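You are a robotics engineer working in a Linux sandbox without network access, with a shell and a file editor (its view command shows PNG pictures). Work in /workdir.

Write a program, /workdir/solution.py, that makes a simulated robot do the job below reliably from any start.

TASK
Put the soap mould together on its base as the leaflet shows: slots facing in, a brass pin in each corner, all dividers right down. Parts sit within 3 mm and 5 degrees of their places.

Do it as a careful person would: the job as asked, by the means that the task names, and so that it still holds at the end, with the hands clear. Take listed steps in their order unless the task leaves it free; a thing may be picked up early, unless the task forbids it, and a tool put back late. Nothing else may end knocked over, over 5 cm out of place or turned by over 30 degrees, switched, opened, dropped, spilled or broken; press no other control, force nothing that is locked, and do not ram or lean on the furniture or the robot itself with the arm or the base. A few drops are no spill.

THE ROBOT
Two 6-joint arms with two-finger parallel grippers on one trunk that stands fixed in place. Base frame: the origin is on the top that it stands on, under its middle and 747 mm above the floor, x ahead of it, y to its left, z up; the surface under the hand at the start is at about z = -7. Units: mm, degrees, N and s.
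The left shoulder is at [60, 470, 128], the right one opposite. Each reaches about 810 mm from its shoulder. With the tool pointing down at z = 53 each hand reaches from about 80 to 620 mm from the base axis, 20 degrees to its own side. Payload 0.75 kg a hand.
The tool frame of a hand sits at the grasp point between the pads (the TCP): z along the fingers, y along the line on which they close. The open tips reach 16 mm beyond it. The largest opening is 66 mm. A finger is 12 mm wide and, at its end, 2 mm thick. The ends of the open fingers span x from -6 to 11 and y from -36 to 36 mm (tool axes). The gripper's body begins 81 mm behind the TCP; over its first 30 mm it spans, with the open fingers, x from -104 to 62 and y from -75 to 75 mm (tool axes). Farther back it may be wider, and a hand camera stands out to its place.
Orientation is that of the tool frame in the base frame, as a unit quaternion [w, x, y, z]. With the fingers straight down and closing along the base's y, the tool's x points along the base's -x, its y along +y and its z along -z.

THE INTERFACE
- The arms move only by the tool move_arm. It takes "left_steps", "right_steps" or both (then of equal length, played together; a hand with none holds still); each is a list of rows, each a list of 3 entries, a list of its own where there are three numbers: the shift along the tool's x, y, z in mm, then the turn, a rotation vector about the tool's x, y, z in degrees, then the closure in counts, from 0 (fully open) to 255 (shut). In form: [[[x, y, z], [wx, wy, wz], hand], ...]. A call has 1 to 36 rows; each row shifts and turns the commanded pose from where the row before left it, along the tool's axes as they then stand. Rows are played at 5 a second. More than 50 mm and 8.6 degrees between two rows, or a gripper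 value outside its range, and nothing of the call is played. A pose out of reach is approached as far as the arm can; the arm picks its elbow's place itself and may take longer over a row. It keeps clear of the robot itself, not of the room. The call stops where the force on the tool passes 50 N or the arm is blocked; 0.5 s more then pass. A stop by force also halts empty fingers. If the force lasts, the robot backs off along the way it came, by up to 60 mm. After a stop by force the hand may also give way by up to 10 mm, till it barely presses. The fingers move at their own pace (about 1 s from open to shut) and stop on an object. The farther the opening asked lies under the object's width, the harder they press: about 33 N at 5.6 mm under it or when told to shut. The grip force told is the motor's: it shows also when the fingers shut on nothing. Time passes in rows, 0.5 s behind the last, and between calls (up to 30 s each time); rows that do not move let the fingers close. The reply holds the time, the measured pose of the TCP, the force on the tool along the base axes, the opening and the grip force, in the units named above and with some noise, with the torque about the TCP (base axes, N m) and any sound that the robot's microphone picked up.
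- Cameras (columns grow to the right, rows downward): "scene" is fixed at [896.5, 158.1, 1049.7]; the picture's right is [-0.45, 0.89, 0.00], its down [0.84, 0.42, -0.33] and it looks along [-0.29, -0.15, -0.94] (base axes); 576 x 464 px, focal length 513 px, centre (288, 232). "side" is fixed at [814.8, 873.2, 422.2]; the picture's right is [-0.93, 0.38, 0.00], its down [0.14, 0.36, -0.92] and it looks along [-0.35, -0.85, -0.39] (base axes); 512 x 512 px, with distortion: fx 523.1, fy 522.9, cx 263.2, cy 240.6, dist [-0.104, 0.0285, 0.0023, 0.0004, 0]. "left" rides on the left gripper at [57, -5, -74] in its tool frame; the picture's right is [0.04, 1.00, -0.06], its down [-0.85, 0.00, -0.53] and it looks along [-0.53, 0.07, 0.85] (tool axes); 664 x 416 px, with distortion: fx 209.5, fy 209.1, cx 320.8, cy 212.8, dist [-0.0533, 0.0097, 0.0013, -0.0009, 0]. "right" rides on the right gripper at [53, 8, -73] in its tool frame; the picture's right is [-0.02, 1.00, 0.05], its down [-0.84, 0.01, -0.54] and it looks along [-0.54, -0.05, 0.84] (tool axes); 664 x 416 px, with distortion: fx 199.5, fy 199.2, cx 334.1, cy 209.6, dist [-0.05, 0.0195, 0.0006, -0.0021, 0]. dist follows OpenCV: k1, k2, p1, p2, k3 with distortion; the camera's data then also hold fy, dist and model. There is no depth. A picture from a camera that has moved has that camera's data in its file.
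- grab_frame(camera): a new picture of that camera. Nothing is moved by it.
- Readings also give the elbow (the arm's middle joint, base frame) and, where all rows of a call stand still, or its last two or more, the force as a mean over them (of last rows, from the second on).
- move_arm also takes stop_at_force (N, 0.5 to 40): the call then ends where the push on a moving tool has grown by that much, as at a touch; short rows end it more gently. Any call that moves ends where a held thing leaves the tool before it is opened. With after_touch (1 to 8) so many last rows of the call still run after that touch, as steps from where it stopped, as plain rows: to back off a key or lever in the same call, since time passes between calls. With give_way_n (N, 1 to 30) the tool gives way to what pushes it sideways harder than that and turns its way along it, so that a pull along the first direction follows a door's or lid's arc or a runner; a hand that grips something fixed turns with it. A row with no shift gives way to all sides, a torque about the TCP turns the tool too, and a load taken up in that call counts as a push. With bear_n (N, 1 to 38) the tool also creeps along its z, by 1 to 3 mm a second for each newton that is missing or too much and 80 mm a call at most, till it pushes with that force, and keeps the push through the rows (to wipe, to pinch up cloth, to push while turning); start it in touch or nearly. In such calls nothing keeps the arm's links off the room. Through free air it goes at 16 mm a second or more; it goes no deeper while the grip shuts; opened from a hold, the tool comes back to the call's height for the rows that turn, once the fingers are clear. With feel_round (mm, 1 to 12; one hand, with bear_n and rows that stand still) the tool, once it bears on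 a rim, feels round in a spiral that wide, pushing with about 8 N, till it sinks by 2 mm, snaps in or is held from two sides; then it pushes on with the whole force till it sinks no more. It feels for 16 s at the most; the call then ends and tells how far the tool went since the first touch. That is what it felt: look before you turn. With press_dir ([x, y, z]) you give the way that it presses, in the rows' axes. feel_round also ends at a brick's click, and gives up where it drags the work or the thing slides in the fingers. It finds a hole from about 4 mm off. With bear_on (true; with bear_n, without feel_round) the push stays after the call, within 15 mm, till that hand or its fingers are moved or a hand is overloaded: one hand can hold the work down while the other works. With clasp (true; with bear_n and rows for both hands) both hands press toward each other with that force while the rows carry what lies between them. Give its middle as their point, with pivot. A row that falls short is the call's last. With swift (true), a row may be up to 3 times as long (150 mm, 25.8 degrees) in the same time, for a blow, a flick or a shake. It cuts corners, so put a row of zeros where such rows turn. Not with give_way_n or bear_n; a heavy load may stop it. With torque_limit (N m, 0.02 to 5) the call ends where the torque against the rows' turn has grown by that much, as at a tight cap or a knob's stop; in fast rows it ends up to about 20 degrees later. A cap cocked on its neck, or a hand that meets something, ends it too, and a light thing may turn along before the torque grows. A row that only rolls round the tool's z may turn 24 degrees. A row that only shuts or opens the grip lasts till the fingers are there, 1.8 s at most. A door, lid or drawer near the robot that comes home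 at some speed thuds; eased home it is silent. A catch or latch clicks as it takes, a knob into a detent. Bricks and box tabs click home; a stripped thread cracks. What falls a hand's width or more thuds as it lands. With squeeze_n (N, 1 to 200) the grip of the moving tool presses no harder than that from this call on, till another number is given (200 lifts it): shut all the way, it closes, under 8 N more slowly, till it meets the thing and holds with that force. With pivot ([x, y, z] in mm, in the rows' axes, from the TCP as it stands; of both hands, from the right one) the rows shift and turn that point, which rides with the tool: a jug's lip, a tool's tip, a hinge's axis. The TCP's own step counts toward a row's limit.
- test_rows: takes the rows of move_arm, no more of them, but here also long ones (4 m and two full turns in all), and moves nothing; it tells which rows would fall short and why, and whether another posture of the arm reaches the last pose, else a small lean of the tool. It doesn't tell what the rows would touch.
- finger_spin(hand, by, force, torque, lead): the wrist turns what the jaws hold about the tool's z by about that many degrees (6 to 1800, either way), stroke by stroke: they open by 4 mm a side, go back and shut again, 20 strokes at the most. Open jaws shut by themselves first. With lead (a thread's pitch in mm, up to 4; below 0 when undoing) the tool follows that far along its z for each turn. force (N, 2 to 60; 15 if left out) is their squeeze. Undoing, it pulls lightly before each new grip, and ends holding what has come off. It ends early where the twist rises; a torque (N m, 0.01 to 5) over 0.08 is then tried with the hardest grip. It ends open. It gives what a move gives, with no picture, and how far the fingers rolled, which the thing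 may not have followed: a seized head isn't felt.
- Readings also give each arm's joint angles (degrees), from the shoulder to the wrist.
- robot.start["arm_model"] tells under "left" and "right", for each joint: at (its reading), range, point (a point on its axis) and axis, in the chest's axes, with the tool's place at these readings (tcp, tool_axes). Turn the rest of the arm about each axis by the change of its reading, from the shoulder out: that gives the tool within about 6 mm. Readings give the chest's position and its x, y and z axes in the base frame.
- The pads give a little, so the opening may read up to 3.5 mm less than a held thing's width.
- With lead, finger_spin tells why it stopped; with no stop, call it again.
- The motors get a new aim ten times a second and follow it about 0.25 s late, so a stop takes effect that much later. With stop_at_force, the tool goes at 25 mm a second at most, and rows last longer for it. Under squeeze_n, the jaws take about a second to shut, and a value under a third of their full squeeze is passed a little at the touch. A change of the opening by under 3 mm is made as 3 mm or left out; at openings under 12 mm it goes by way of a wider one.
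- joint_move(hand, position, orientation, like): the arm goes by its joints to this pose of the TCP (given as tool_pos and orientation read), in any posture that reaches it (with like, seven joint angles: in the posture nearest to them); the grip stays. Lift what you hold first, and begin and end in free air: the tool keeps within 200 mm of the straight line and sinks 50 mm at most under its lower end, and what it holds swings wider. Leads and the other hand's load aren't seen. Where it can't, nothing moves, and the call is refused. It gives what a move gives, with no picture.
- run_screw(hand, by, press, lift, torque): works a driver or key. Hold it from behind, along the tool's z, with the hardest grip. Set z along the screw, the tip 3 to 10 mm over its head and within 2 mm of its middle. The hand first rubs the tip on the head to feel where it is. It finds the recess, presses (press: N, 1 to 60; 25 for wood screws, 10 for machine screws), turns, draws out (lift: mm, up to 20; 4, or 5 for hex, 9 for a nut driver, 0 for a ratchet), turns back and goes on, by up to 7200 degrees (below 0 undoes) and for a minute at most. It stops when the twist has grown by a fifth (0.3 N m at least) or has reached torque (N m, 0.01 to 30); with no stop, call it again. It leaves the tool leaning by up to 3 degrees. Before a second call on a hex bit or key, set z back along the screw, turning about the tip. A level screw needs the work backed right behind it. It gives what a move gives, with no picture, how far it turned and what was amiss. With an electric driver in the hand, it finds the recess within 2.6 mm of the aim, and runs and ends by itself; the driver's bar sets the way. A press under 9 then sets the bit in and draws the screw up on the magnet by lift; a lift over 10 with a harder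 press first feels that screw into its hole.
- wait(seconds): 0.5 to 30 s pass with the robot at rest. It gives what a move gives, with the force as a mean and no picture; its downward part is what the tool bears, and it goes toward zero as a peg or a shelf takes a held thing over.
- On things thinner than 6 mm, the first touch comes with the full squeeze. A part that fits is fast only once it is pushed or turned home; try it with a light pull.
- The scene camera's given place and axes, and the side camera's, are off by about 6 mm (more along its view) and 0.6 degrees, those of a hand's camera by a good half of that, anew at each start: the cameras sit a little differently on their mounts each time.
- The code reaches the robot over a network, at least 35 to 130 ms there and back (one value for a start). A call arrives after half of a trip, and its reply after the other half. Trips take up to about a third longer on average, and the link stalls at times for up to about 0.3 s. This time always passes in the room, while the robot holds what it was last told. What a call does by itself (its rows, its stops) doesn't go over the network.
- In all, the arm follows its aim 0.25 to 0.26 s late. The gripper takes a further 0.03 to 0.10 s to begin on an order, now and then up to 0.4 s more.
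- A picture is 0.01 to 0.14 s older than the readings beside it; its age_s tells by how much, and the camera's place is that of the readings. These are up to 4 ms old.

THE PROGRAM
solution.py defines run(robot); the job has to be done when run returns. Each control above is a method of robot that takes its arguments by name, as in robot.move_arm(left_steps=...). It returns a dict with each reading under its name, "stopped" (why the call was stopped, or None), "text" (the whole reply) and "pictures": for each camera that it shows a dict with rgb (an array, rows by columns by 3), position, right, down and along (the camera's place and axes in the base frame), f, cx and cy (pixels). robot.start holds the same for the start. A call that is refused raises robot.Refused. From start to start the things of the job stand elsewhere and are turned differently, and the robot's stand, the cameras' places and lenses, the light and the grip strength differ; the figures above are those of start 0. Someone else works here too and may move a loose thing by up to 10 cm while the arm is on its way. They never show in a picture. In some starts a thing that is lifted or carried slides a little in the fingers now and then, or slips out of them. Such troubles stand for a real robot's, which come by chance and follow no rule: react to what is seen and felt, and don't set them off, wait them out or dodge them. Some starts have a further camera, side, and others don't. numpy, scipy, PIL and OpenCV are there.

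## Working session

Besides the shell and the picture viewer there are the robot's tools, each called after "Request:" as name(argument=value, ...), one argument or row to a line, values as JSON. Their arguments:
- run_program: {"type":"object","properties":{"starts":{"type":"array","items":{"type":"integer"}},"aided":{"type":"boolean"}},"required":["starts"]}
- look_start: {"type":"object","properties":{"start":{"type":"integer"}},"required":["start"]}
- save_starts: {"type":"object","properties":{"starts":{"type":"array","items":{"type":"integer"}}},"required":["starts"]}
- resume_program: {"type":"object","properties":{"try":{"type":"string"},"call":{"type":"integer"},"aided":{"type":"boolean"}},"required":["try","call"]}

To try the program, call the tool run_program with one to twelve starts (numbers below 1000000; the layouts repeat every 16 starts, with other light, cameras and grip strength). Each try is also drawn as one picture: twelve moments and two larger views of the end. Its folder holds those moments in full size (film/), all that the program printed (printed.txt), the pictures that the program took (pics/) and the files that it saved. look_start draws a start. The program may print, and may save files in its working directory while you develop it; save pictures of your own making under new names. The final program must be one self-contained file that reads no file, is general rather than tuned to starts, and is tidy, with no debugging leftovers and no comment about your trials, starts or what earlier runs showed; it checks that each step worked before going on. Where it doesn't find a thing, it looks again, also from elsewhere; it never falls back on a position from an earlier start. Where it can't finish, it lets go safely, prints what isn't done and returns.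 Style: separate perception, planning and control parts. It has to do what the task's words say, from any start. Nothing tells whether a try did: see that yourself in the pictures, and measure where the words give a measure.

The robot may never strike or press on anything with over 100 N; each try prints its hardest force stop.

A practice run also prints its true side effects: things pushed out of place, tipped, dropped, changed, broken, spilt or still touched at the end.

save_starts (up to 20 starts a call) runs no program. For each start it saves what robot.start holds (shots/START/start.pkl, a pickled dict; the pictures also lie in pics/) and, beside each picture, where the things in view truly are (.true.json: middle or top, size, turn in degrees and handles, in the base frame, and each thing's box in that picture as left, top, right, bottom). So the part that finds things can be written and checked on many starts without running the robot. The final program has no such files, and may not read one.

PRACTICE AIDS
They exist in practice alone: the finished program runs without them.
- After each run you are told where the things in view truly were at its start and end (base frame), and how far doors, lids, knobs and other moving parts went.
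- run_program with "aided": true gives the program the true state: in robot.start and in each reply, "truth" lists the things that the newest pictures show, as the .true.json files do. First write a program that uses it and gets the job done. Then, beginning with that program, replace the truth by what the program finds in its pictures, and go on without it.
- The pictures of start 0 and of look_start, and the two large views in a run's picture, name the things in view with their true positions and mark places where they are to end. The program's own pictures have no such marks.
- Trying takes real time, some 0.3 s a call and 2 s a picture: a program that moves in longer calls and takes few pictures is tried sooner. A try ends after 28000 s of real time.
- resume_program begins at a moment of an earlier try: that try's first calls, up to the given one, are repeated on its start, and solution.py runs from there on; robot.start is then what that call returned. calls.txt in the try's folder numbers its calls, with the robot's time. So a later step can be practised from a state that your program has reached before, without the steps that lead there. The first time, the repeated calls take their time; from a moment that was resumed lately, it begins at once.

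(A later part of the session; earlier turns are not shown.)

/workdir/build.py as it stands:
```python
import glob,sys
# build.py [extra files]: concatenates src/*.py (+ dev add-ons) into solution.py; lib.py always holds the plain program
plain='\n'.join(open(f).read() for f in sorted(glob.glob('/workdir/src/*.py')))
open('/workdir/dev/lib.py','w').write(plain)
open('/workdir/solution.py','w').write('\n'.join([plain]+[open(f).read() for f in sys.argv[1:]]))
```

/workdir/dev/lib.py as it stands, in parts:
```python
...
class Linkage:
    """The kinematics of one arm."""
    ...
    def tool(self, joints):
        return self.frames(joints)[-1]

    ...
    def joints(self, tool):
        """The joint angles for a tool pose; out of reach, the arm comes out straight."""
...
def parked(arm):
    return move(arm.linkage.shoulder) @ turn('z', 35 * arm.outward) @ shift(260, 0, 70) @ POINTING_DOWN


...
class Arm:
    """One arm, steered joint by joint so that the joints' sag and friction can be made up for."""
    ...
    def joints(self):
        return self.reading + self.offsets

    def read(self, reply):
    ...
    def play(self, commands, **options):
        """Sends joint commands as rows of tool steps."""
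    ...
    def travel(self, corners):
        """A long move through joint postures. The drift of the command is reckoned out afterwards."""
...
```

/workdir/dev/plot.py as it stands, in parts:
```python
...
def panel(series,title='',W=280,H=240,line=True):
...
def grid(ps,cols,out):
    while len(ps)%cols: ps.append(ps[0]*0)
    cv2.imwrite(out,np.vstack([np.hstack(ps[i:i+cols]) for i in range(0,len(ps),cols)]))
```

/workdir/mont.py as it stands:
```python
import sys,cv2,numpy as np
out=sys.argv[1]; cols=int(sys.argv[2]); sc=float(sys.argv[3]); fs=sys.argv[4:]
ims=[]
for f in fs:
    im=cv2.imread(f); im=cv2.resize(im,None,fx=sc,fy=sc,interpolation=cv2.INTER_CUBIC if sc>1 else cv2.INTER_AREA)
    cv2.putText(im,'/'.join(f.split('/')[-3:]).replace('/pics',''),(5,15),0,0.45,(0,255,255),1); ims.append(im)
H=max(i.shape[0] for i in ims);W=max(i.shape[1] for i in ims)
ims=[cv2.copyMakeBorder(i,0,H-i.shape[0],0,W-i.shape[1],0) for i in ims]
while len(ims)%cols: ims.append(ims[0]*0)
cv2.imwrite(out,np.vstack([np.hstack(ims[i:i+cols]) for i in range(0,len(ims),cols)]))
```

```bash
cd /workdir; cut -c1-210 runs/010_start3/log.txt | head -100
```

```text
view [  5.33 -41.69 162.09 -66.2   32.18 -88.72] miss 4.2 lead [-0.84 -0.73 -0.62 -0.41 -0.71 -0.05]
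view [-22.97   1.96  97.93   0.71  75.62  11.91] miss 12.5 lead [-0.4  -1.75 -0.94  0.47  0.11 -0.35]
view [-56.   -36.82 157.14  63.67  37.53 115.79] miss 8.5 lead [-0.41 -0.38 -0.57  0.88  0.56 -0.77]
view [-71.79  52.58  45.87  49.42  87.38 110.7 ] miss 14.5 lead [-0.17 -1.12 -1.52  0.94  0.6   0.33]
view [-56.29  11.66 116.68  86.18  18.41  82.99] miss 6.1 lead [ 0.05 -1.65 -0.6  -0.59  0.12  0.96]
view [-42.17  31.85  59.36  -4.86  69.45  24.15] miss 3.1 lead [-0.15 -1.68 -0.8   0.32 -0.1  -0.56]
view [-28.39  14.98 109.67 -67.81  32.7  -58.23] miss 1.4 lead [-0.   -1.74 -0.64  0.31 -0.06 -0.44]
view [ -64.32   41.68   51.05   35.     82.76 -150.5 ] miss 1.7 lead [-0.17 -1.39 -0.96  0.68  0.25  0.06]
view [ -21.9    41.28   59.03  -44.97   79.23 -161.63] miss 7.9 lead [ 0.04 -1.97 -0.7  -0.42  0.11 -0.18]
view [22.89 19.62 76.76  9.26 81.05 52.6 ] miss 4.9 lead [ 0.13 -1.52 -0.63 -0.36  0.18  0.21]
view [ 12.91 -11.09 147.21 115.78  26.32  24.9 ] miss 7.1 lead [ 0.03 -0.85 -0.52 -0.   -0.17  0.11]
view [  36.2   -11.34  147.45 -131.01   18.5   -12.4 ] miss 3.8 lead [-0.26 -1.24 -0.45 -0.65  0.05  0.05]
view [  48.58   20.01   93.94   -2.28   20.64 -154.79] miss 6.2 lead [ 0.17 -1.54 -0.47 -1.18 -0.31  0.81]
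view [ 63.06  21.35 104.88 -93.86  27.4  -65.38] miss 4.4 lead [ 0.04 -1.4  -0.47 -0.39  0.42 -0.09]
view [ 72.75  49.28  45.79 -58.48  81.   -60.39] miss 36.3 lead [ 0.8   0.46 -0.4  -0.62 -0.01 -0.1 ]
view [ 43.4   30.07  64.55   9.33  61.13 -17.29] miss 18.0 lead [ 1.55  0.5  -0.21 -1.75 -0.55  1.14]
view [ 41.52  16.33 110.63 110.62  18.4   61.73] miss 16.3 lead [ 1.27  0.53 -0.34  1.17 -1.37 -1.78]
view [ 25.99  46.73  52.13  57.4   71.54 137.94] miss 16.7 lead [ 1.13  0.55 -0.27 -1.8  -0.86  0.76]
cal True [  -0.97    0.28   -0.06    2.81   -0.82    2.27   -0.25    0.15   -0.18    0.79   -0.46    2.81   -0.1    -0.06   -3.14   -0.06   -0.08    0.12    2.4    -3.81    8.39   -0.08    0.16   -0.15
   -0.42    1.09   -5.76   -0.24    0.26   -0.39  500.86   32.11  157.88  423.35  322.69    9.91  505.52 -243.74   -4.9    -8.87   94.19]
slots [np.float64(0.6030501449891791), np.float64(0.485637783961282)]
slots [np.float64(0.8993143539112223), np.float64(0.8284265284876556)]
slots [np.float64(0.7271096742323372), np.float64(0.6090865622411578)]
slots [np.float64(0.8936575974416353), np.float64(0.8150234540996224)]
drag cost 1.0260838656149691
  fit 1 rim base [ 0.29  0.31  0.05  0.02 -0.13  0.1 ] sd [0.83 0.1  0.17 0.13 0.11 0.09] sup 0.56 581
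 down [-1.57  0.02  1.03]
 pressed [-1.32  0.38  0.83]
 width 11.4 [-1.34  0.65  0.93]
  fit 2 rimgrip base [-0.02  0.02  0.12  0.03 -0.04 -0.02] sd [3.   0.1  0.12 0.1  0.13 0.1 ] sup 0.55 304
 dragged [-37.85 -12.94   0.  ] [-27.23 -18.73   0.88] 10.9
 search [-0.6   0.07 -0.57  0.03 -0.05 -0.99]
  fit 3 dragged base [-2.13  1.02  0.75 -0.01 -0.05 -0.15] sd [0.88 0.1  0.19 0.12 0.11 0.1 ] sup 0.53 568
[('soap mould base', [473.0, 11.0, 10.0], 157.0, 0), ('short mould wall', [511.0, -154.0, 24.0], -5.0, 0)]
SKIP long wall (0, -74, 0, 0)
PUT long wall (0, 74, 0, 180) cost 0.31 0.0 -20 180 20.01591948260639
  fit 4 pre wall board [ 0.32  0.41  0.18 -0.01 -0.18 -0.05] sd [0.09 0.07 0.09 0.06 0.09 0.05] sup 0.73 112
  fit 4 pre long wall [-0.07 -0.09  0.   -0.19  0.   -0.01] sd [0.22 0.3  0.26 0.83 0.19 0.11] sup 0.83 149
 at grasp [-2.71 -2.96 -1.23  0.86 -0.54  0.73]
 width 14.7 15.069602512896038 [-1.34 -0.95 -1.15  0.91 -0.24  0.96]
  fit 5 grip long wall [ 0.43 -1.32  0.34 -2.16 -0.12 -0.8 ] sd [0.15 0.06 0.23 0.15 0.34 0.11] sup 0.69 223
  fit 6 lift long wall [-0.06 -0.05  0.07  0.02  0.11  0.39] sd [0.15 0.04 0.24 0.12 0.36 0.08] sup 0.7 233
 inhand [ 1.76 -0.69  1.5  -3.05  0.21 -1.37]
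  fit 7 over base [ 0.1  -1.31 -1.17  0.07 -0.05  0.17] sd [0.81 0.23 0.3  0.14 0.14 0.18] sup 0.63 398
  fit 7 over long wall [ 0.04  0.03  0.08  0.07 -0.08  0.07] sd [0.14 0.05 0.25 0.16 0.36 0.09] sup 0.63 234
  fit 8 hover base [ 0.14 -0.17  0.06 -0.08  0.03  0.07] sd [0.57 0.2  0.22 0.14 0.14 0.27] sup 0.67 225
  fit 8 hover long wall [0.   0.05 0.01 0.5  0.12 0.41] sd [0.13 0.04 0.23 0.13 0.34 0.08] sup 0.81 232
 hover [-0.3  -2.11  6.53 -0.3   0.08  0.14] 6.875506146508817
  z 2.9 [-0.22 -0.5   4.06  0.34 -0.01 -0.18] 14.6
  z 0.0 [-0.18 -0.51  4.07  0.32 -0.07 -0.16] 14.6
  fit 9 down base [ 0.68 -0.44 -0.19 -0.05  0.02 -0.14] sd [0.6  0.18 0.2  0.14 0.13 0.26] sup 0.72 221
  fit 9 down long wall [-0.    0.05 -0.1   0.29  0.23  0.26] sd [0.14 0.08 0.25 0.27 0.36 0.09] sup 0.68 231
 down [ 0.75 -0.82  4.43  0.62 -0.27 -0.18]
 pressed [-0.09 -1.26  2.89  0.37 -0.08 -0.15]
  fit 10 pressed base [ 0.08  0.28  0.18 -0.05  0.03 -0.08] sd [0.61 0.22 0.22 0.14 0.14 0.33] sup 0.68 163
  fit 10 pressed long wall [ 0.14  0.59 -0.38 -1.96  0.25 -0.6 ] sd [0.14 0.06 0.24 0.16 0.35 0.12] sup 0.73 219
 pressed [ 0.22 -2.55  3.17 -1.74 -0.3  -0.17]
  fit 11 after base [ 0.23 -0.36 -0.88 -0.03  0.05 -0.13] sd [0.35 0.11 0.21 0.13 0.11 0.1 ] sup 0.76 572
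  fit 11 after long wall [ 0.62  0.26 -0.56  1.23 -0.31  0.11] sd [0.47 0.41 0.89 1.13 0.65 0.16] sup 0.92 152
 after [ 0.96 -1.86  2.81 -0.54 -0.61 -0.08] [('soap mould base', [473.0, 11.0, 10.0], 157.0, 0), ('long mould wall', [446.0, -53.0, 44.0], -23.0, 0)]
PUT short wall (121, 0, 0, 90) cost 1.8 -12.24405204172803 20 180 59.97727752183369
  fit 12 pre wall board [-0.39  0.08 -0.4   0.05 -0.06  0.08] sd [0.1  0.04 0.05 0.05 0.08 0.08] sup 0.89 91
  fit 12 pre short wall [-0.04 -0.12 -0.08 -0.3   0.01 -0.18] sd [0.31 0.32 0.25 0.87 0.17 0.17] sup 0.9 125
 at grasp [-0.49 -1.46 -2.51  0.29  0.03 -0.17]
 width 14.4 15.069602512896038 [-0.56 -1.36 -3.34  0.33  0.11 -0.38]
  fit 13 grip short wall [-0.08 -1.18 -2.03 -0.19  1.37  0.47] sd [1.25 0.22 0.64 0.87 0.3  0.37] sup 0.7 81
  fit 14 lift short wall [-0.09 -0.18  0.22 -0.08 -0.    0.33] sd [1.22 0.25 0.68 0.85 0.32 0.37] sup 0.63 86
 inhand [ 0.24 -0.05  1.59 -0.6   1.26  1.18]
  fit 15 over base [-2.48  1.34  1.   -0.01  0.12  0.05] sd [0.2  0.3  0.36 0.14 0.12 0.14] sup 0.77 445
  fit 15 over short wall [ 0.15  0.04 -0.03 -0.03 -0.03 -0.13] sd [1.22 0.24 0.68 0.86 0.32 0.36] sup 0.53 83
  fit 16 hover base [ 0.01 -1.06 -0.41  0.03  0.    0.07] sd [0.15 0.67 0.57 0.14 0.14 0.2 ] sup 0.7 400
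  fit 16 hover short wall [ 0.62 -0.18  1.22 -0.17  0.21  0.07] sd [1.15 0.23 0.63 0.84 0.28 0.36] sup 0.88 78
 hover [-1.55 -0.87 25.13 -0.02  0.34  0.14] 21.191628533760053
  z 17.2 [-1.63 -0.68 18.9   0.34  0.53  0.13] 14.2
  z 9.2 [-1.24 -0.72 14.79  0.22  0.57 -0.03] 14.2
  fit 17 down base [-0.13 -0.32 -0.45  0.05 -0.03 -0.08] sd [0.12 0.8  0.62 0.14 0.14 0.22] sup 0.76 317
  fit 17 down short wall [ 0.68 -0.28  0.62 -0.45  4.85 -1.15] sd [1.31 0.42 1.   0.92 0.84 0.49] sup 0.63 55
 down [ 2.19 -0.26 15.5   0.32 -4.26  1.17]
 pressed [ 1.87 -0.4  11.67  0.55 -4.22  1.29]
  fit 18 pressed base [ 0.19 -0.64 -0.31  0.02 -0.01 -0.03] sd [0.14 0.85 0.63 0.14 0.14 0.23] sup 0.74 282
  fit 18 pressed short wall [ 0.19 -0.26  0.   -0.22  2.44 -0.39] sd [1.28 0.45 1.03 0.92 0.78 0.56] sup 0.58 49
 pressed [ 4.01  0.15 12.57  0.54 -6.65  1.71]
  fit 19 after base [-0.2   1.58  0.42  0.    0.19 -0.15] sd [0.23 0.32 0.38 0.14 0.12 0.12] sup 0.75 498
  fit 19 after short wall [-2.03 -1.22 -0.15  0.78 -3.14 -0.36] sd [0.73 0.62 0.63 1.55 0.38 0.2 ] sup 0.87 128
 after [ 2.9  -0.92 12.92  1.38 -9.71  1.38] [('soap mould base', [473.0, 11.0, 10.0], 157.0, 0), ('long mould wall', [446.0, -53.0, 44.0], -23.0, 0), ('short mould wall', [370.0, 58.0, 54.0], -112.0, 10), ('sh
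PUT short wall (-121, 0, 0, -90) cost 1.02 12.24405204172803 -40 180 1.428545484053957
  fit 20 pre wall board [-0.43 -0.41 -0.54 -0.14  0.13  0.01] sd [0.09 0.06 0.07 0.05 0.06 0.05] sup 0.9 283
  fit 20 pre short wall [ 0.05  0.34  0.38  0.01 -0.02 -0.12] sd [0.17 0.33 0.16 0.89 0.17 0.08] sup 0.99 173
 at grasp [ 0.05 -0.54  0.    0.18 -0.01 -0.06]
 width 14.2 15.069602512896038 [ 0.49 -0.55  0.24  0.2   0.07 -0.13]
  fit 21 grip short wall [ 0.41 -0.53 -0.45 -0.04  0.23 -0.37] sd [1.43 0.38 1.41 0.79 1.8  0.71] sup 0.74 39
  fit 22 lift short wall [-0.15 -0.13  0.17 -0.18 -0.6   0.08] sd [1.34 0.35 1.24 0.8  1.61 0.65] sup 0.55 48
 inhand [-0.16 -0.14 -0.54 -0.43 -0.44 -0.16]
  fit 23 over base [ 1.83  0.85  1.48 -0.13 -0.08  0.23] sd [0.35 0.16 0.3  0.13 0.14 0.09] sup 0.73 425
  fit 23 over short wall [-0.05  0.01  0.06  0.02  0.01 -0.02] sd [1.3  0.33 1.22 0.78 1.5  0.64] sup 0.66 50
  fit 24 hover base [ 1.21  0.57  0.27 -0.05 -0.01 -0.03] sd [0.24 0.22 0.41 0.13 0.14 0.1 ] sup 0.69 436
  fit 24 hover short wall [-0.01  0.03  0.02  0.03  0.07 -0.01] sd [1.31 0.34 1.23 0.8  1.51 0.64] sup 0.8 43
 hover [ 0.23 -1.78 26.66 -0.1  -0.18  0.05] 21.191628533760053
  z 17.2 [ 0.79 -1.02 19.43 -0.01 -0.56 -0.2 ] 14.2
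  z 9.2 [ 1.55 -1.08 17.7  -0.47 -0.79  0.1 ] 14.2
```

View /workdir/runs/010_start3/film.png

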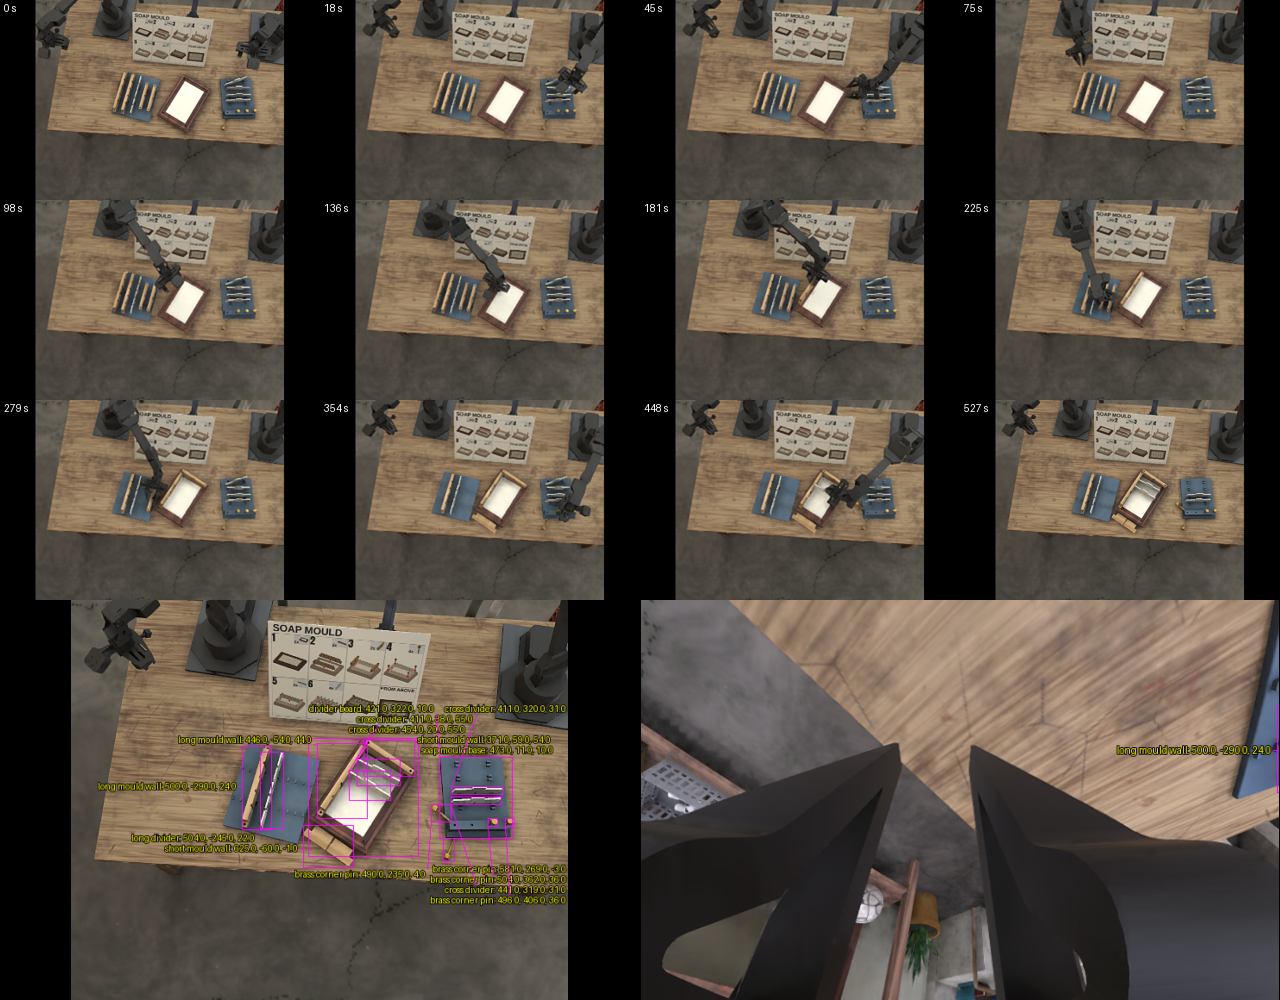

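```bash
cd /workdir && sed -n '36,46p' runs/010_start3/calls.txt | cut -c1-300; cd runs/010_start3; python ../../mont.py ../../v/a.png 2 0.75 o01* o02* o08* o11* o16* o19*; grep -A32 "PUT pin" log.txt | cut -c1-150 | grep -v "fit.*\(base\|board\)"
```

```text
36 98.0 s move_arm
37 98.1 s grab_frame
38 104.7 s move_arm
39 104.7 s grab_frame
40 108.0 s move_arm
41 108.1 s grab_frame
42 113.3 s move_arm
43 129.0 s move_arm
44 129.1 s grab_frame
45 131.3 s move_arm
46 132.5 s move_arm
PUT pin (121, -74, -11.299999999999997, 0) cost 0.8 0.0 0 0 32.01348372941579
  fit 28 pre pin [ 2.64  0.96  0.04 -0.09  0.25 -0.05] sd [0.51 0.47 0.3  0.93 0.98 1.  ] sup 0.47 36
 at grasp [-1.02  0.85  0.4  -0.08 -0.18 -0.02]
 width 15.7 17.14167285841924 [-2.03  0.86  0.61 -0.08 -0.4   0.01]
  fit 29 grip pin [ 0.38 -0.03  0.12  0.03  0.05  0.01] sd [0.6  0.35 1.4  0.96 1.99 1.  ] sup 0.15 23
  fit 30 lift pin [2.9  0.81 0.95 0.22 0.21 0.08] sd [0.52 0.23 1.32 0.89 1.96 0.99] sup 0.33 34
 inhand [ 5.27 -0.03  0.44  0.34  0.66  0.09]
  fit 31 over pin [ 0.39  0.35 -0.63  0.96  0.02  0.09] sd [0.48 0.24 1.34 0.81 1.97 0.99] sup 0.41 33
  fit 32 hover pin [ 0.04  0.01 -0.17  0.36  0.1   0.01] sd [0.48 0.22 1.35 0.56 1.97 0.99] sup 0.53 33
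 hover [-0.19 -0.53 55.88 -0.07  0.15 -0.09] 53.96801399930894
  z 50.0 [ 0.01  2.7  55.83  0.7  -0.36 -0.14] 15.5
  fit 33 down pin [ 0.17  0.09 -0.3   0.66 -0.69  0.01] sd [0.45 0.21 1.33 0.51 1.86 0.98] sup 0.56 39
 down [ 0.99 -0.68 57.39  0.31 -0.92 -0.09]
 pressed [-0.47 -0.76 57.17  0.34 -0.69 -0.09]
  fit 34 pressed pin [ 0.14  0.05 -0.33  0.17 -0.16  0.01] sd [0.46 0.21 1.33 0.59 1.88 0.98] sup 0.51 39
 pressed [-0.44 -0.83 56.61  0.22 -0.7   0.74]
  fit 35 after pin [-0.2  -0.95  0.01  0.8  -0.19  0.01] sd [1.17 0.96 1.95 1.65 1.79 1.  ] sup 0.16 30
 after [-0.51 -1.31 56.62  1.02 -0.89  0.76] [('soap mould base', [473.0, 11.0, 10.0], 157.0, 0), ('long mould wall', [445.0, -54.0, 44.0], -23.0, 0),
SKIP pin (121, 74, -11.299999999999997, 0)
SKIP cross divider (np.float64(-67.80000000000001), 0, 5.0, 90)
SKIP cross divider (np.float64(-22.6), 0, 5.0, 90)
PUT cross divider (np.float64(22.6), 0, 5.0, 90) cost 1.34 0.0 -40 180 7.993570277624368
  fit 36 pre cross divider [-0.16 -0.21  0.03  0.17  0.   -0.02] sd [0.48 0.18 0.29 0.44 0.2  0.13] sup 0.99 145
 at grasp [ 3.25 -1.75 -2.28  0.41  0.53  0.3 ]
 width 2.7 3.7674006282240096 [ 3.27 -1.55 -2.5   0.24  0.62  0.46]
  fit 37 grip cross divider [-0.27 -1.22  0.31  0.88  0.01  0.79] sd [1.06 0.14 0.58 0.47 1.24 0.39] sup 0.97 74
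```

View /workdir/v/a.png

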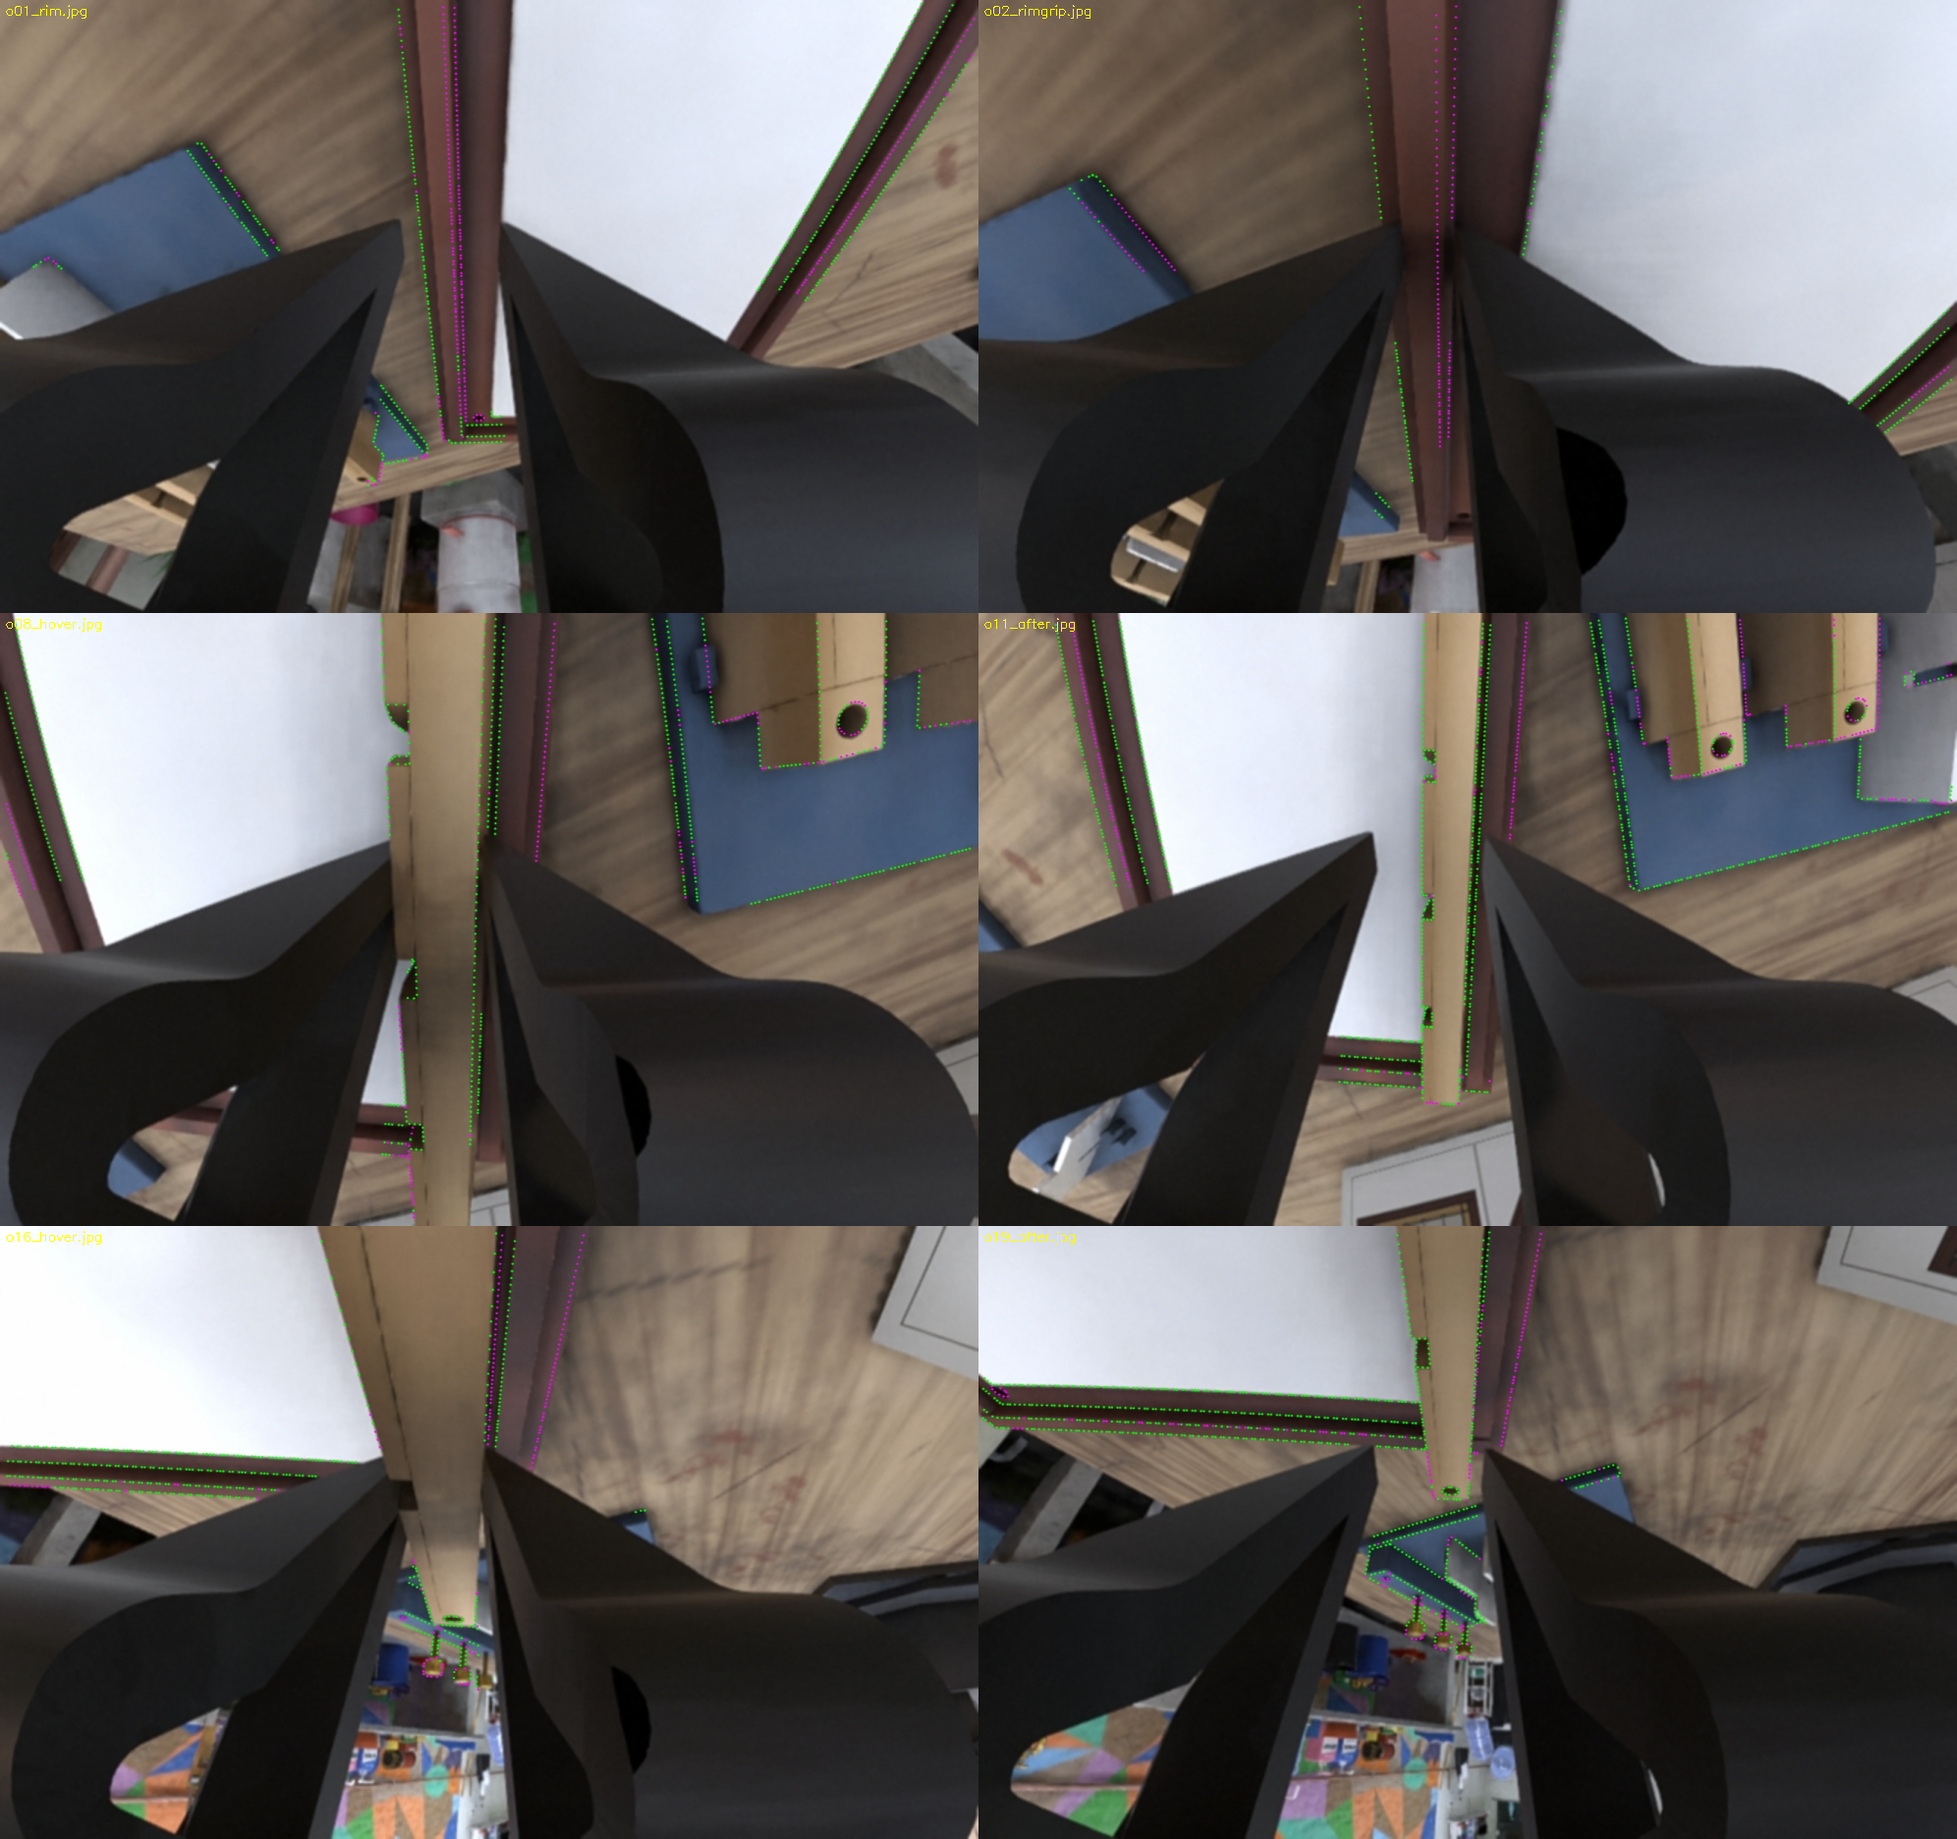

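```bash
cd /workdir && cat > dev/z_ctl.py <<'E'
import pickle
def run(robot):
    a=Arm(robot,'right'); a.travel([a.linkage.joints(parked(a))]); D={}
    for name,q in (('far',[20,25,60,20,55,30.]),('near',[15,-10,110,-20,75,-30.])):
        a.travel([np.array(q)]); c0=a.command.copy(); L=[]
        def go(x,n=1):
            a.play(list(np.linspace(a.command,c0+x*np.maximum(a.PLAY,.3),n+1)[1:])); L.append((a.command.copy(),a.reading.copy()))
        for x in np.r_[np.linspace(0,-4,21)[1:],np.linspace(-4,0,21)[1:]]: go(x)
        for k in range(3):
            a.read(robot.wait(seconds=2)); L.append((a.command.copy(),a.reading.copy()))
        for x in (-2.5,-2.5,-2.7,0,0,.2,-4,-4,-4.2,0,0,.2): go(x)
        for x in (-4,-4,-4.2,0,0,.2): go(x,6)
        D[name]=np.array(L)
    pickle.dump(D,open('d.pkl','wb'))
E
python build.py dev/z_ctl.py; cat dev/plot.py
```

```text
import cv2,numpy as np
COL=[(200,0,0),(0,0,220),(0,150,0),(0,140,220),(180,0,180),(120,120,0),(0,0,0)]
def panel(series,title='',W=280,H=240,line=True):
    im=np.full((H,W,3),255,np.uint8); X=np.concatenate([s[0] for s in series]);Y=np.concatenate([s[1] for s in series])
    x0,x1,y0,y1=X.min(),X.max()+1e-9,Y.min(),Y.max()+1e-9
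    f=lambda x,y:(int(10+(x-x0)/(x1-x0)*(W-20)),int(H-20-(y-y0)/(y1-y0)*(H-40)))
    if y0<0<y1: cv2.line(im,f(x0,0),f(x1,0),(200,200,200))
    if x0<0<x1: cv2.line(im,f(0,y0),f(0,y1),(200,200,200))
    for k,(x,y) in enumerate(series):
        P=[f(a,b) for a,b in zip(x,y)]
        for i,p in enumerate(P):
            cv2.circle(im,p,2,COL[k%7],-1)
            if i and line: cv2.line(im,P[i-1],p,COL[k%7])
    cv2.putText(im,f'{title} y[{y0:.2f},{y1:.2f}]',(3,12),0,.42,(0,0,0)); cv2.putText(im,f'x[{x0:.2f},{x1:.2f}]',(3,H-4),0,.42,(0,0,0)); cv2.rectangle(im,(0,0),(W-1,H-1),(0,0,0))
    return im
def grid(ps,cols,out):
    while len(ps)%cols: ps.append(ps[0]*0)
    cv2.imwrite(out,np.vstack([np.hstack(ps[i:i+cols]) for i in range(0,len(ps),cols)]))
```

Request:
run_program(
  starts=[3],
  aided=true,
)

```text
start 3: the program ran to its end; ended at 126 s after 125 calls; force stops 0; side effects: none; picture: runs/011_start3/film.png
truly, at the start (base frame, mm): soap mould base middle [499.0, 31.0, 10.0], turned 158.0 degrees; long mould wall middle [496.0, -335.0, 24.0], turned -5.0 degrees; short mould wall middle [507.0, -200.0, 24.0], turned -5.0 degrees; long mould wall middle [500.0, -290.0, 24.0], turned -5.0 degrees; short mould wall middle [511.0, -154.0, 24.0], turned -5.0 degrees; long divider middle [504.0, -245.0, 22.0], turned -5.0 degrees; cross divider middle [331.0, 296.0, 31.0], turned 120.0 degrees; brass corner pin middle [581.0, 269.0, -3.0], turned 53.0 degrees; cross divider middle [370.0, 313.0, 31.0], turned 100.0 degrees; brass corner pin middle [513.0, 316.0, 36.0], turned 82.0 degrees; cross divider middle [411.0, 320.0, 31.0], turned -80.0 degrees; brass corner pin middle [504.0, 362.0, 36.0], turned 100.0 degrees; cross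 divider middle [441.0, 319.0, 31.0], turned -78.0 degrees; brass corner pin middle [496.0, 406.0, 36.0], turned 46.0 degrees; divider board middle [421.0, 322.0, 10.0], turned 100.0 degrees
truly, at the end (base frame, mm): soap mould base middle [499.0, 31.0, 10.0], turned 158.0 degrees; long mould wall middle [496.0, -335.0, 24.0], turned -5.0 degrees; short mould wall middle [507.0, -200.0, 24.0], turned -5.0 degrees; long mould wall middle [500.0, -290.0, 24.0], turned -5.0 degrees; short mould wall middle [511.0, -154.0, 24.0], turned -5.0 degrees; long divider middle [504.0, -245.0, 22.0], turned -5.0 degrees; cross divider middle [331.0, 296.0, 31.0], turned 120.0 degrees; brass corner pin middle [581.0, 269.0, -3.0], turned 53.0 degrees; cross divider middle [370.0, 313.0, 31.0], turned 100.0 degrees; brass corner pin middle [513.0, 316.0, 36.0], turned 82.0 degrees; cross divider middle [411.0, 320.0, 31.0], turned -80.0 degrees; brass corner pin middle [504.0, 362.0, 36.0], turned 100.0 degrees; cross divider middle [441.0, 319.0, 31.0], turned -78.0 degrees; brass corner pin middle [496.0, 406.0, 36.0], turned 46.0 degrees; mould wall board middle [504.0, -245.0, 4.0], turned 85.0 degrees; divider board middle [421.0, 322.0, 10.0], turned 100.0 degrees
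```

```bash
cd /workdir && python - <<'E'
import sys; sys.path.insert(0,'dev')
from plot import *; import pickle
np.set_printoptions(precision=2,suppress=True,linewidth=200)
D=pickle.load(open('runs/011_start3/d.pkl','rb')); ps=[]
for k,L in D.items():
    ps+=[panel([(L[:40,0,j],L[:40,1,j]),(L[40:43,0,j],L[40:43,1,j])],f'{k} J{j+1}') for j in range(6)]
    print(k); print(np.c_[L[38:,0]-L[38:,1],np.diff(L[37:,1],axis=0)])
grid(ps,6,'v/a.png')
E
```

```text
far
[[ 0.24 -0.21 -0.8  -0.35  0.56  0.21  0.04  0.15  0.05 -0.01  0.05  0.21]
 [ 0.25 -0.42 -0.89 -0.69  0.44  0.29  0.05  0.42  0.17  0.39  0.18 -0.02]
 [ 0.28 -0.49 -0.95 -0.43  0.39  0.19 -0.02  0.07  0.05 -0.26  0.05  0.1 ]
 [ 0.28 -0.49 -0.95 -0.43  0.39  0.19  0.    0.    0.    0.    0.    0.  ]
 [ 0.28 -0.49 -0.95 -0.43  0.39  0.19  0.    0.    0.    0.    0.    0.  ]
 [-0.07 -2.84 -1.25 -0.54  0.08 -0.05 -0.4  -0.2  -0.64 -0.64 -0.45 -0.51]
 [-0.06 -2.81 -1.13 -0.46  0.12 -0.07 -0.01 -0.04 -0.12 -0.08 -0.03  0.02]
 [-0.05 -2.82 -0.94 -0.53  0.01 -0.03 -0.07 -0.19 -0.27  0.01  0.04 -0.1 ]
 [ 0.29 -0.28 -0.46 -0.3   0.56  0.51  0.47  0.22  0.55  0.58  0.26  0.27]
 [ 0.28 -0.46 -0.51 -0.3   0.26  0.48  0.01  0.18  0.04  0.    0.31  0.03]
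 [ 0.29 -0.48 -0.41 -0.25  0.29  0.24  0.05  0.22 -0.02  0.    0.02  0.3 ]
 [ 0.06 -2.5  -1.31 -0.7  -0.06 -0.21 -1.03 -2.26 -0.7  -0.81 -0.91 -0.81]
 [ 0.06 -2.47 -1.24 -0.41 -0.09 -0.03 -0.   -0.03 -0.07 -0.28  0.03 -0.18]
 [ 0.06 -2.53 -1.08 -0.39 -0.13  0.11 -0.06 -0.14 -0.24 -0.08 -0.03 -0.2 ]
 [ 0.19 -0.53  0.17  0.01  0.1  -0.19  1.13  2.28  0.35  0.86  1.03  1.56]
 [ 0.17 -0.55 -0.07 -0.03  0.17 -0.22  0.02  0.02  0.23  0.04 -0.07  0.03]
 [ 0.21 -0.44 -0.26 -0.44  0.16  0.04  0.02  0.09  0.28  0.47  0.06 -0.2 ]
 [-0.02 -2.68 -1.25 -0.59  0.21  0.18 -1.03 -2.04 -0.61 -1.11 -1.31 -1.39]
 [ 0.03 -2.65 -1.23 -0.7   0.25  0.26 -0.05 -0.03 -0.02  0.11 -0.03 -0.09]
 [ 0.04 -2.63 -0.89 -0.77  0.01  0.21 -0.07 -0.22 -0.42  0.01  0.18 -0.01]
 [ 0.14 -0.21 -0.67 -0.12  0.25  0.2   1.16  1.86  1.38  0.61  1.02  1.27]
 [ 0.17 -0.29 -0.7  -0.09  0.23  0.17 -0.03  0.09  0.03 -0.03  0.02  0.02]
 [ 0.19 -0.21 -0.63 -0.15  0.31  0.24  0.04  0.12  0.    0.12 -0.02 -0.  ]]
near
[[ 0.2  -0.14 -0.32 -0.36  0.3   0.02  0.01  0.02 -0.01  0.01  0.01  0.43]
 [ 0.22 -0.38 -0.28 -0.32  0.35  0.01  0.04  0.44  0.04  0.02  0.01  0.07]
 [ 0.22 -0.38 -0.28 -0.32  0.35  0.01  0.    0.    0.    0.    0.    0.  ]
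 [ 0.22 -0.38 -0.28 -0.32  0.35  0.01  0.    0.    0.    0.    0.    0.  ]
 [ 0.22 -0.38 -0.28 -0.32  0.35  0.01  0.    0.    0.    0.    0.    0.  ]
 [ 0.05 -1.66 -1.28 -0.59  0.18  0.11 -0.59 -1.27  0.04 -0.48 -0.58 -0.86]
 [ 0.08 -1.65 -1.26 -0.57  0.18  0.12 -0.03 -0.01 -0.02 -0.02 -0.   -0.01]
 [ 0.22 -1.82 -1.07 -0.61  0.1   0.31 -0.2  -0.03 -0.26 -0.02  0.02 -0.24]
 [ 0.43 -0.34 -0.05 -0.35  0.37  0.38  0.6   1.27  0.01  0.55  0.55  0.74]
 [ 0.43 -0.45 -0.18 -0.31  0.36  0.33  0.    0.11  0.12 -0.03  0.    0.05]
 [ 0.4  -0.43 -0.27 -0.23  0.42  0.27  0.08  0.19  0.17 -0.02 -0.    0.11]
 [ 0.02 -2.1  -1.06 -0.43 -0.16  0.   -0.87 -2.62 -0.81 -1.05 -0.68 -0.99]
 [ 0.1  -1.97 -1.07 -0.43  0.05 -0.01 -0.08 -0.13  0.01 -0.   -0.2   0.01]
 [ 0.17 -1.99 -1.02 -0.49  0.09 -0.05 -0.13 -0.19 -0.13 -0.   -0.11 -0.02]
 [ 0.3  -0.23 -0.06  0.07  0.23  0.18  1.13  2.53  0.63  0.71  1.12  1.02]
 [ 0.33 -0.53 -0.06 -0.01  0.18  0.19 -0.03  0.29  0.    0.08  0.05 -0.  ]
 [ 0.13 -0.29 -0.3   0.04  0.19 -0.17  0.26 -0.03  0.31  0.01  0.05  0.41]
 [ 0.09 -2.07 -0.77 -0.59 -0.35 -0.19 -1.22 -2.51 -1.13 -0.63 -0.72 -1.24]
 [ 0.11 -2.07 -0.75 -0.58 -0.35 -0.19 -0.01  0.   -0.02 -0.01 -0.01 -0.  ]
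 [ 0.05 -2.02 -0.85 -0.33 -0.2  -0.07 -0.   -0.26  0.02 -0.3  -0.21 -0.17]
 [ 0.31 -0.32 -0.33 -0.08  0.56  0.41  1.    2.59  1.08  1.    0.5   0.78]
 [ 0.28 -0.34 -0.35 -0.06  0.54  0.41  0.03  0.02  0.02 -0.02  0.02  0.01]
 [ 0.25 -0.15 -0.55 -0.05  0.64  0.25  0.09  0.01  0.28  0.05 -0.04  0.22]]
```

View /workdir/v/a.png

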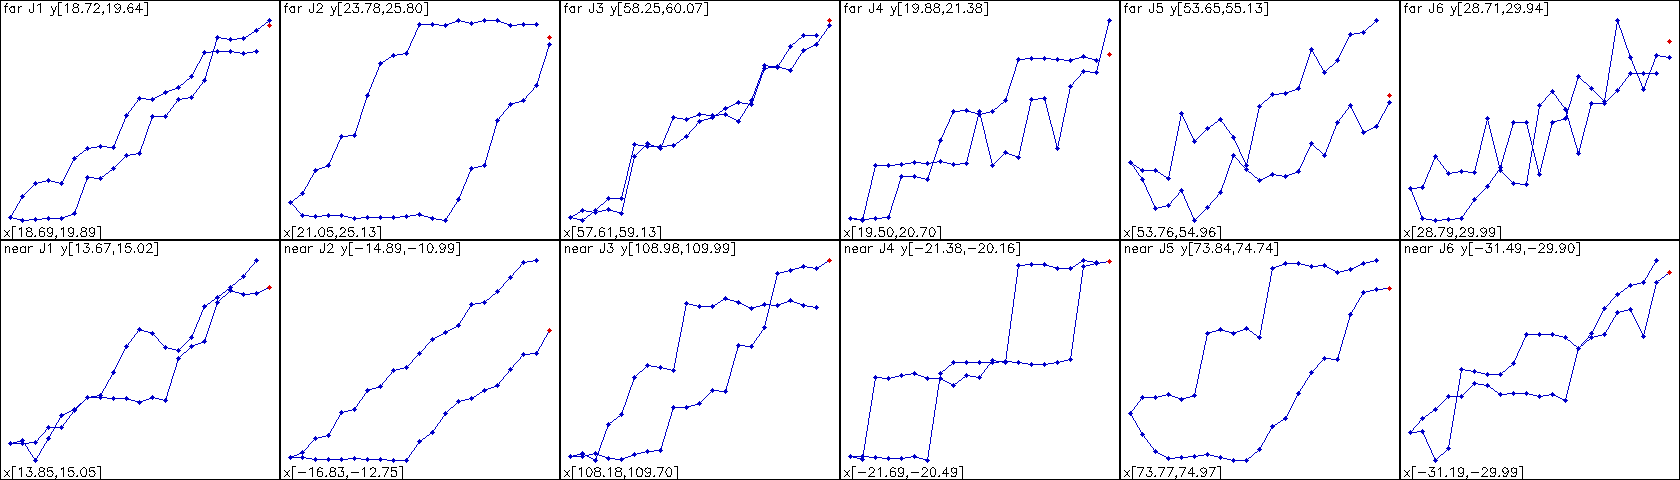

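```bash
cd /workdir && cat > dev/z_ctl.py <<'E'
import pickle
def run(robot):
    a=Arm(robot,'right'); a.travel([a.linkage.joints(parked(a))]); D={}
    a.travel([np.array([20,25,60,20,55,30.])])
    def rec(k): D.setdefault(k,[]).append((a.command.copy(),a.reading.copy()))
    def wait(k): a.read(robot.wait(seconds=.5)); rec(k)
    rec('wait')
    for i in range(6): wait('wait')
    for i in range(14): a.play([a.command]); rec('zero')
    for i in range(8): a.play([a.command]*5); rec('zero5')
    for i in range(14): a.play([a.command+.002]); rec('tiny')
    for i in range(24): a.play([a.command+[.05,0,0,0,0,0]]); rec('j1')
    for i in range(24): a.play([a.command+[0,0,0,0,.08,0]]); rec('j5')
    for i in range(24): a.play([a.command-[.05,.2,.08,.08,.08,.08]]); rec('all'); wait('all w1'); wait('all w2')
    for i in range(24): a.play([a.command+[.05,.2,.08,.08,.08,.08]],stop_at_force=30); rec('saf')
    print(robot.move_arm(right_steps=[[[0,0,0.5],[0,0,0],0]])['text'])
    pickle.dump(D,open('d.pkl','wb'))
E
python build.py dev/z_ctl.py; cat > dev/t_ctl.py <<'E'
from plot import *; import pickle,sys
from lib import *
np.set_printoptions(precision=2,suppress=True,linewidth=200)
D=pickle.load(open(sys.argv[1]+'/d.pkl','rb')); ps=[];pc=[]; K=Linkage([60,-470,128])
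for k,L in D.items():
    L=np.array(L); n=np.arange(len(L))
    ps+=[panel([(n,L[:,1,j]-L[0,1,j]) for j in range(6)],k,W=330)]
    T=K.tool(L[:,1]); pc+=[panel([(n,T[:,j,3]-T[0,j,3]) for j in range(3)],k+' xyz',W=330)]
grid([x for p in zip(ps,pc) for x in p],6,'v/a.png')
E
```

```text
(no output)
```

Request:
run_program(
  starts=[3],
  aided=true,
)

```text
start 3: the program ran to its end; ended at 169 s after 189 calls; force stops 0; side effects: none; picture: runs/012_start3/film.png
truly, at the start (base frame, mm): soap mould base middle [499.0, 31.0, 10.0], turned 158.0 degrees; long mould wall middle [496.0, -335.0, 24.0], turned -5.0 degrees; short mould wall middle [507.0, -200.0, 24.0], turned -5.0 degrees; long mould wall middle [500.0, -290.0, 24.0], turned -5.0 degrees; short mould wall middle [511.0, -154.0, 24.0], turned -5.0 degrees; long divider middle [504.0, -245.0, 22.0], turned -5.0 degrees; cross divider middle [331.0, 296.0, 31.0], turned 120.0 degrees; brass corner pin middle [581.0, 269.0, -3.0], turned 53.0 degrees; cross divider middle [370.0, 313.0, 31.0], turned 100.0 degrees; brass corner pin middle [513.0, 316.0, 36.0], turned 82.0 degrees; cross divider middle [411.0, 320.0, 31.0], turned -80.0 degrees; brass corner pin middle [504.0, 362.0, 36.0], turned 100.0 degrees; cross divider middle [441.0, 319.0, 31.0], turned -78.0 degrees; brass corner pin middle [496.0, 406.0, 36.0], turned 46.0 degrees; divider board middle [421.0, 322.0, 10.0], turned 100.0 degrees
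truly, at the end (base frame, mm): soap mould base middle [499.0, 31.0, 10.0], turned 158.0 degrees; long mould wall middle [496.0, -335.0, 24.0], turned -5.0 degrees; short mould wall middle [507.0, -200.0, 24.0], turned -5.0 degrees; long mould wall middle [500.0, -290.0, 24.0], turned -5.0 degrees; short mould wall middle [511.0, -154.0, 24.0], turned -5.0 degrees; long divider middle [504.0, -245.0, 22.0], turned -5.0 degrees; cross divider middle [331.0, 296.0, 31.0], turned 120.0 degrees; brass corner pin middle [581.0, 269.0, -3.0], turned 53.0 degrees; cross divider middle [370.0, 313.0, 31.0], turned 100.0 degrees; brass corner pin middle [513.0, 316.0, 36.0], turned 82.0 degrees; cross divider middle [411.0, 320.0, 31.0], turned -80.0 degrees; brass corner pin middle [504.0, 362.0, 36.0], turned 100.0 degrees; cross divider middle [441.0, 319.0, 31.0], turned -78.0 degrees; brass corner pin middle [496.0, 406.0, 36.0], turned 46.0 degrees; mould wall board middle [504.0, -245.0, 4.0], turned 85.0 degrees; divider board middle [421.0, 322.0, 10.0], turned 100.0 degrees
clock: 169.1
left_tool_pos: [308.3, 283.6, 290.6]
left_orientation: [-0.004, 0.001, 1.0, 0.004]
left_ft_force: [-0.8, 0.8, -2.3]
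left_torque: [-0.05, -0.12, 0.01]
left_width: 65.9
left_grasp_force: 0.1
left_joint angles: [36.9, -7.9, 0.0, 87.0, -0.1, 101.5, 36.8]
left_elbow: [73.9, 459.0, 433.2]
right_tool_pos: [604.8, -197.8, 249.4]
right_orientation: [0.212, 0.118, 0.924, 0.295]
right_ft_force: [-6.5, -2.6, -2.9]
right_torque: [0.09, -0.12, 0.0]
right_width: 65.9
right_grasp_force: 0.1
right_joint angles: [20.9, 26.2, 0.0, 58.9, 20.8, 57.3, 30.0]
right_elbow: [233.9, -403.8, 371.1]
right joints allow a turn about the tool's z of: [140.0, -200.0]
chest position: [0.1, 0.0, 127.9]
chest axes: [[1.0, 0.0, 0.0], [0.0, 1.0, 0.0], [0.0, 0.0, 1.0]]
```

```bash
cd /workdir && python dev/t_ctl.py runs/012_start3
```

```text
(no output)
```

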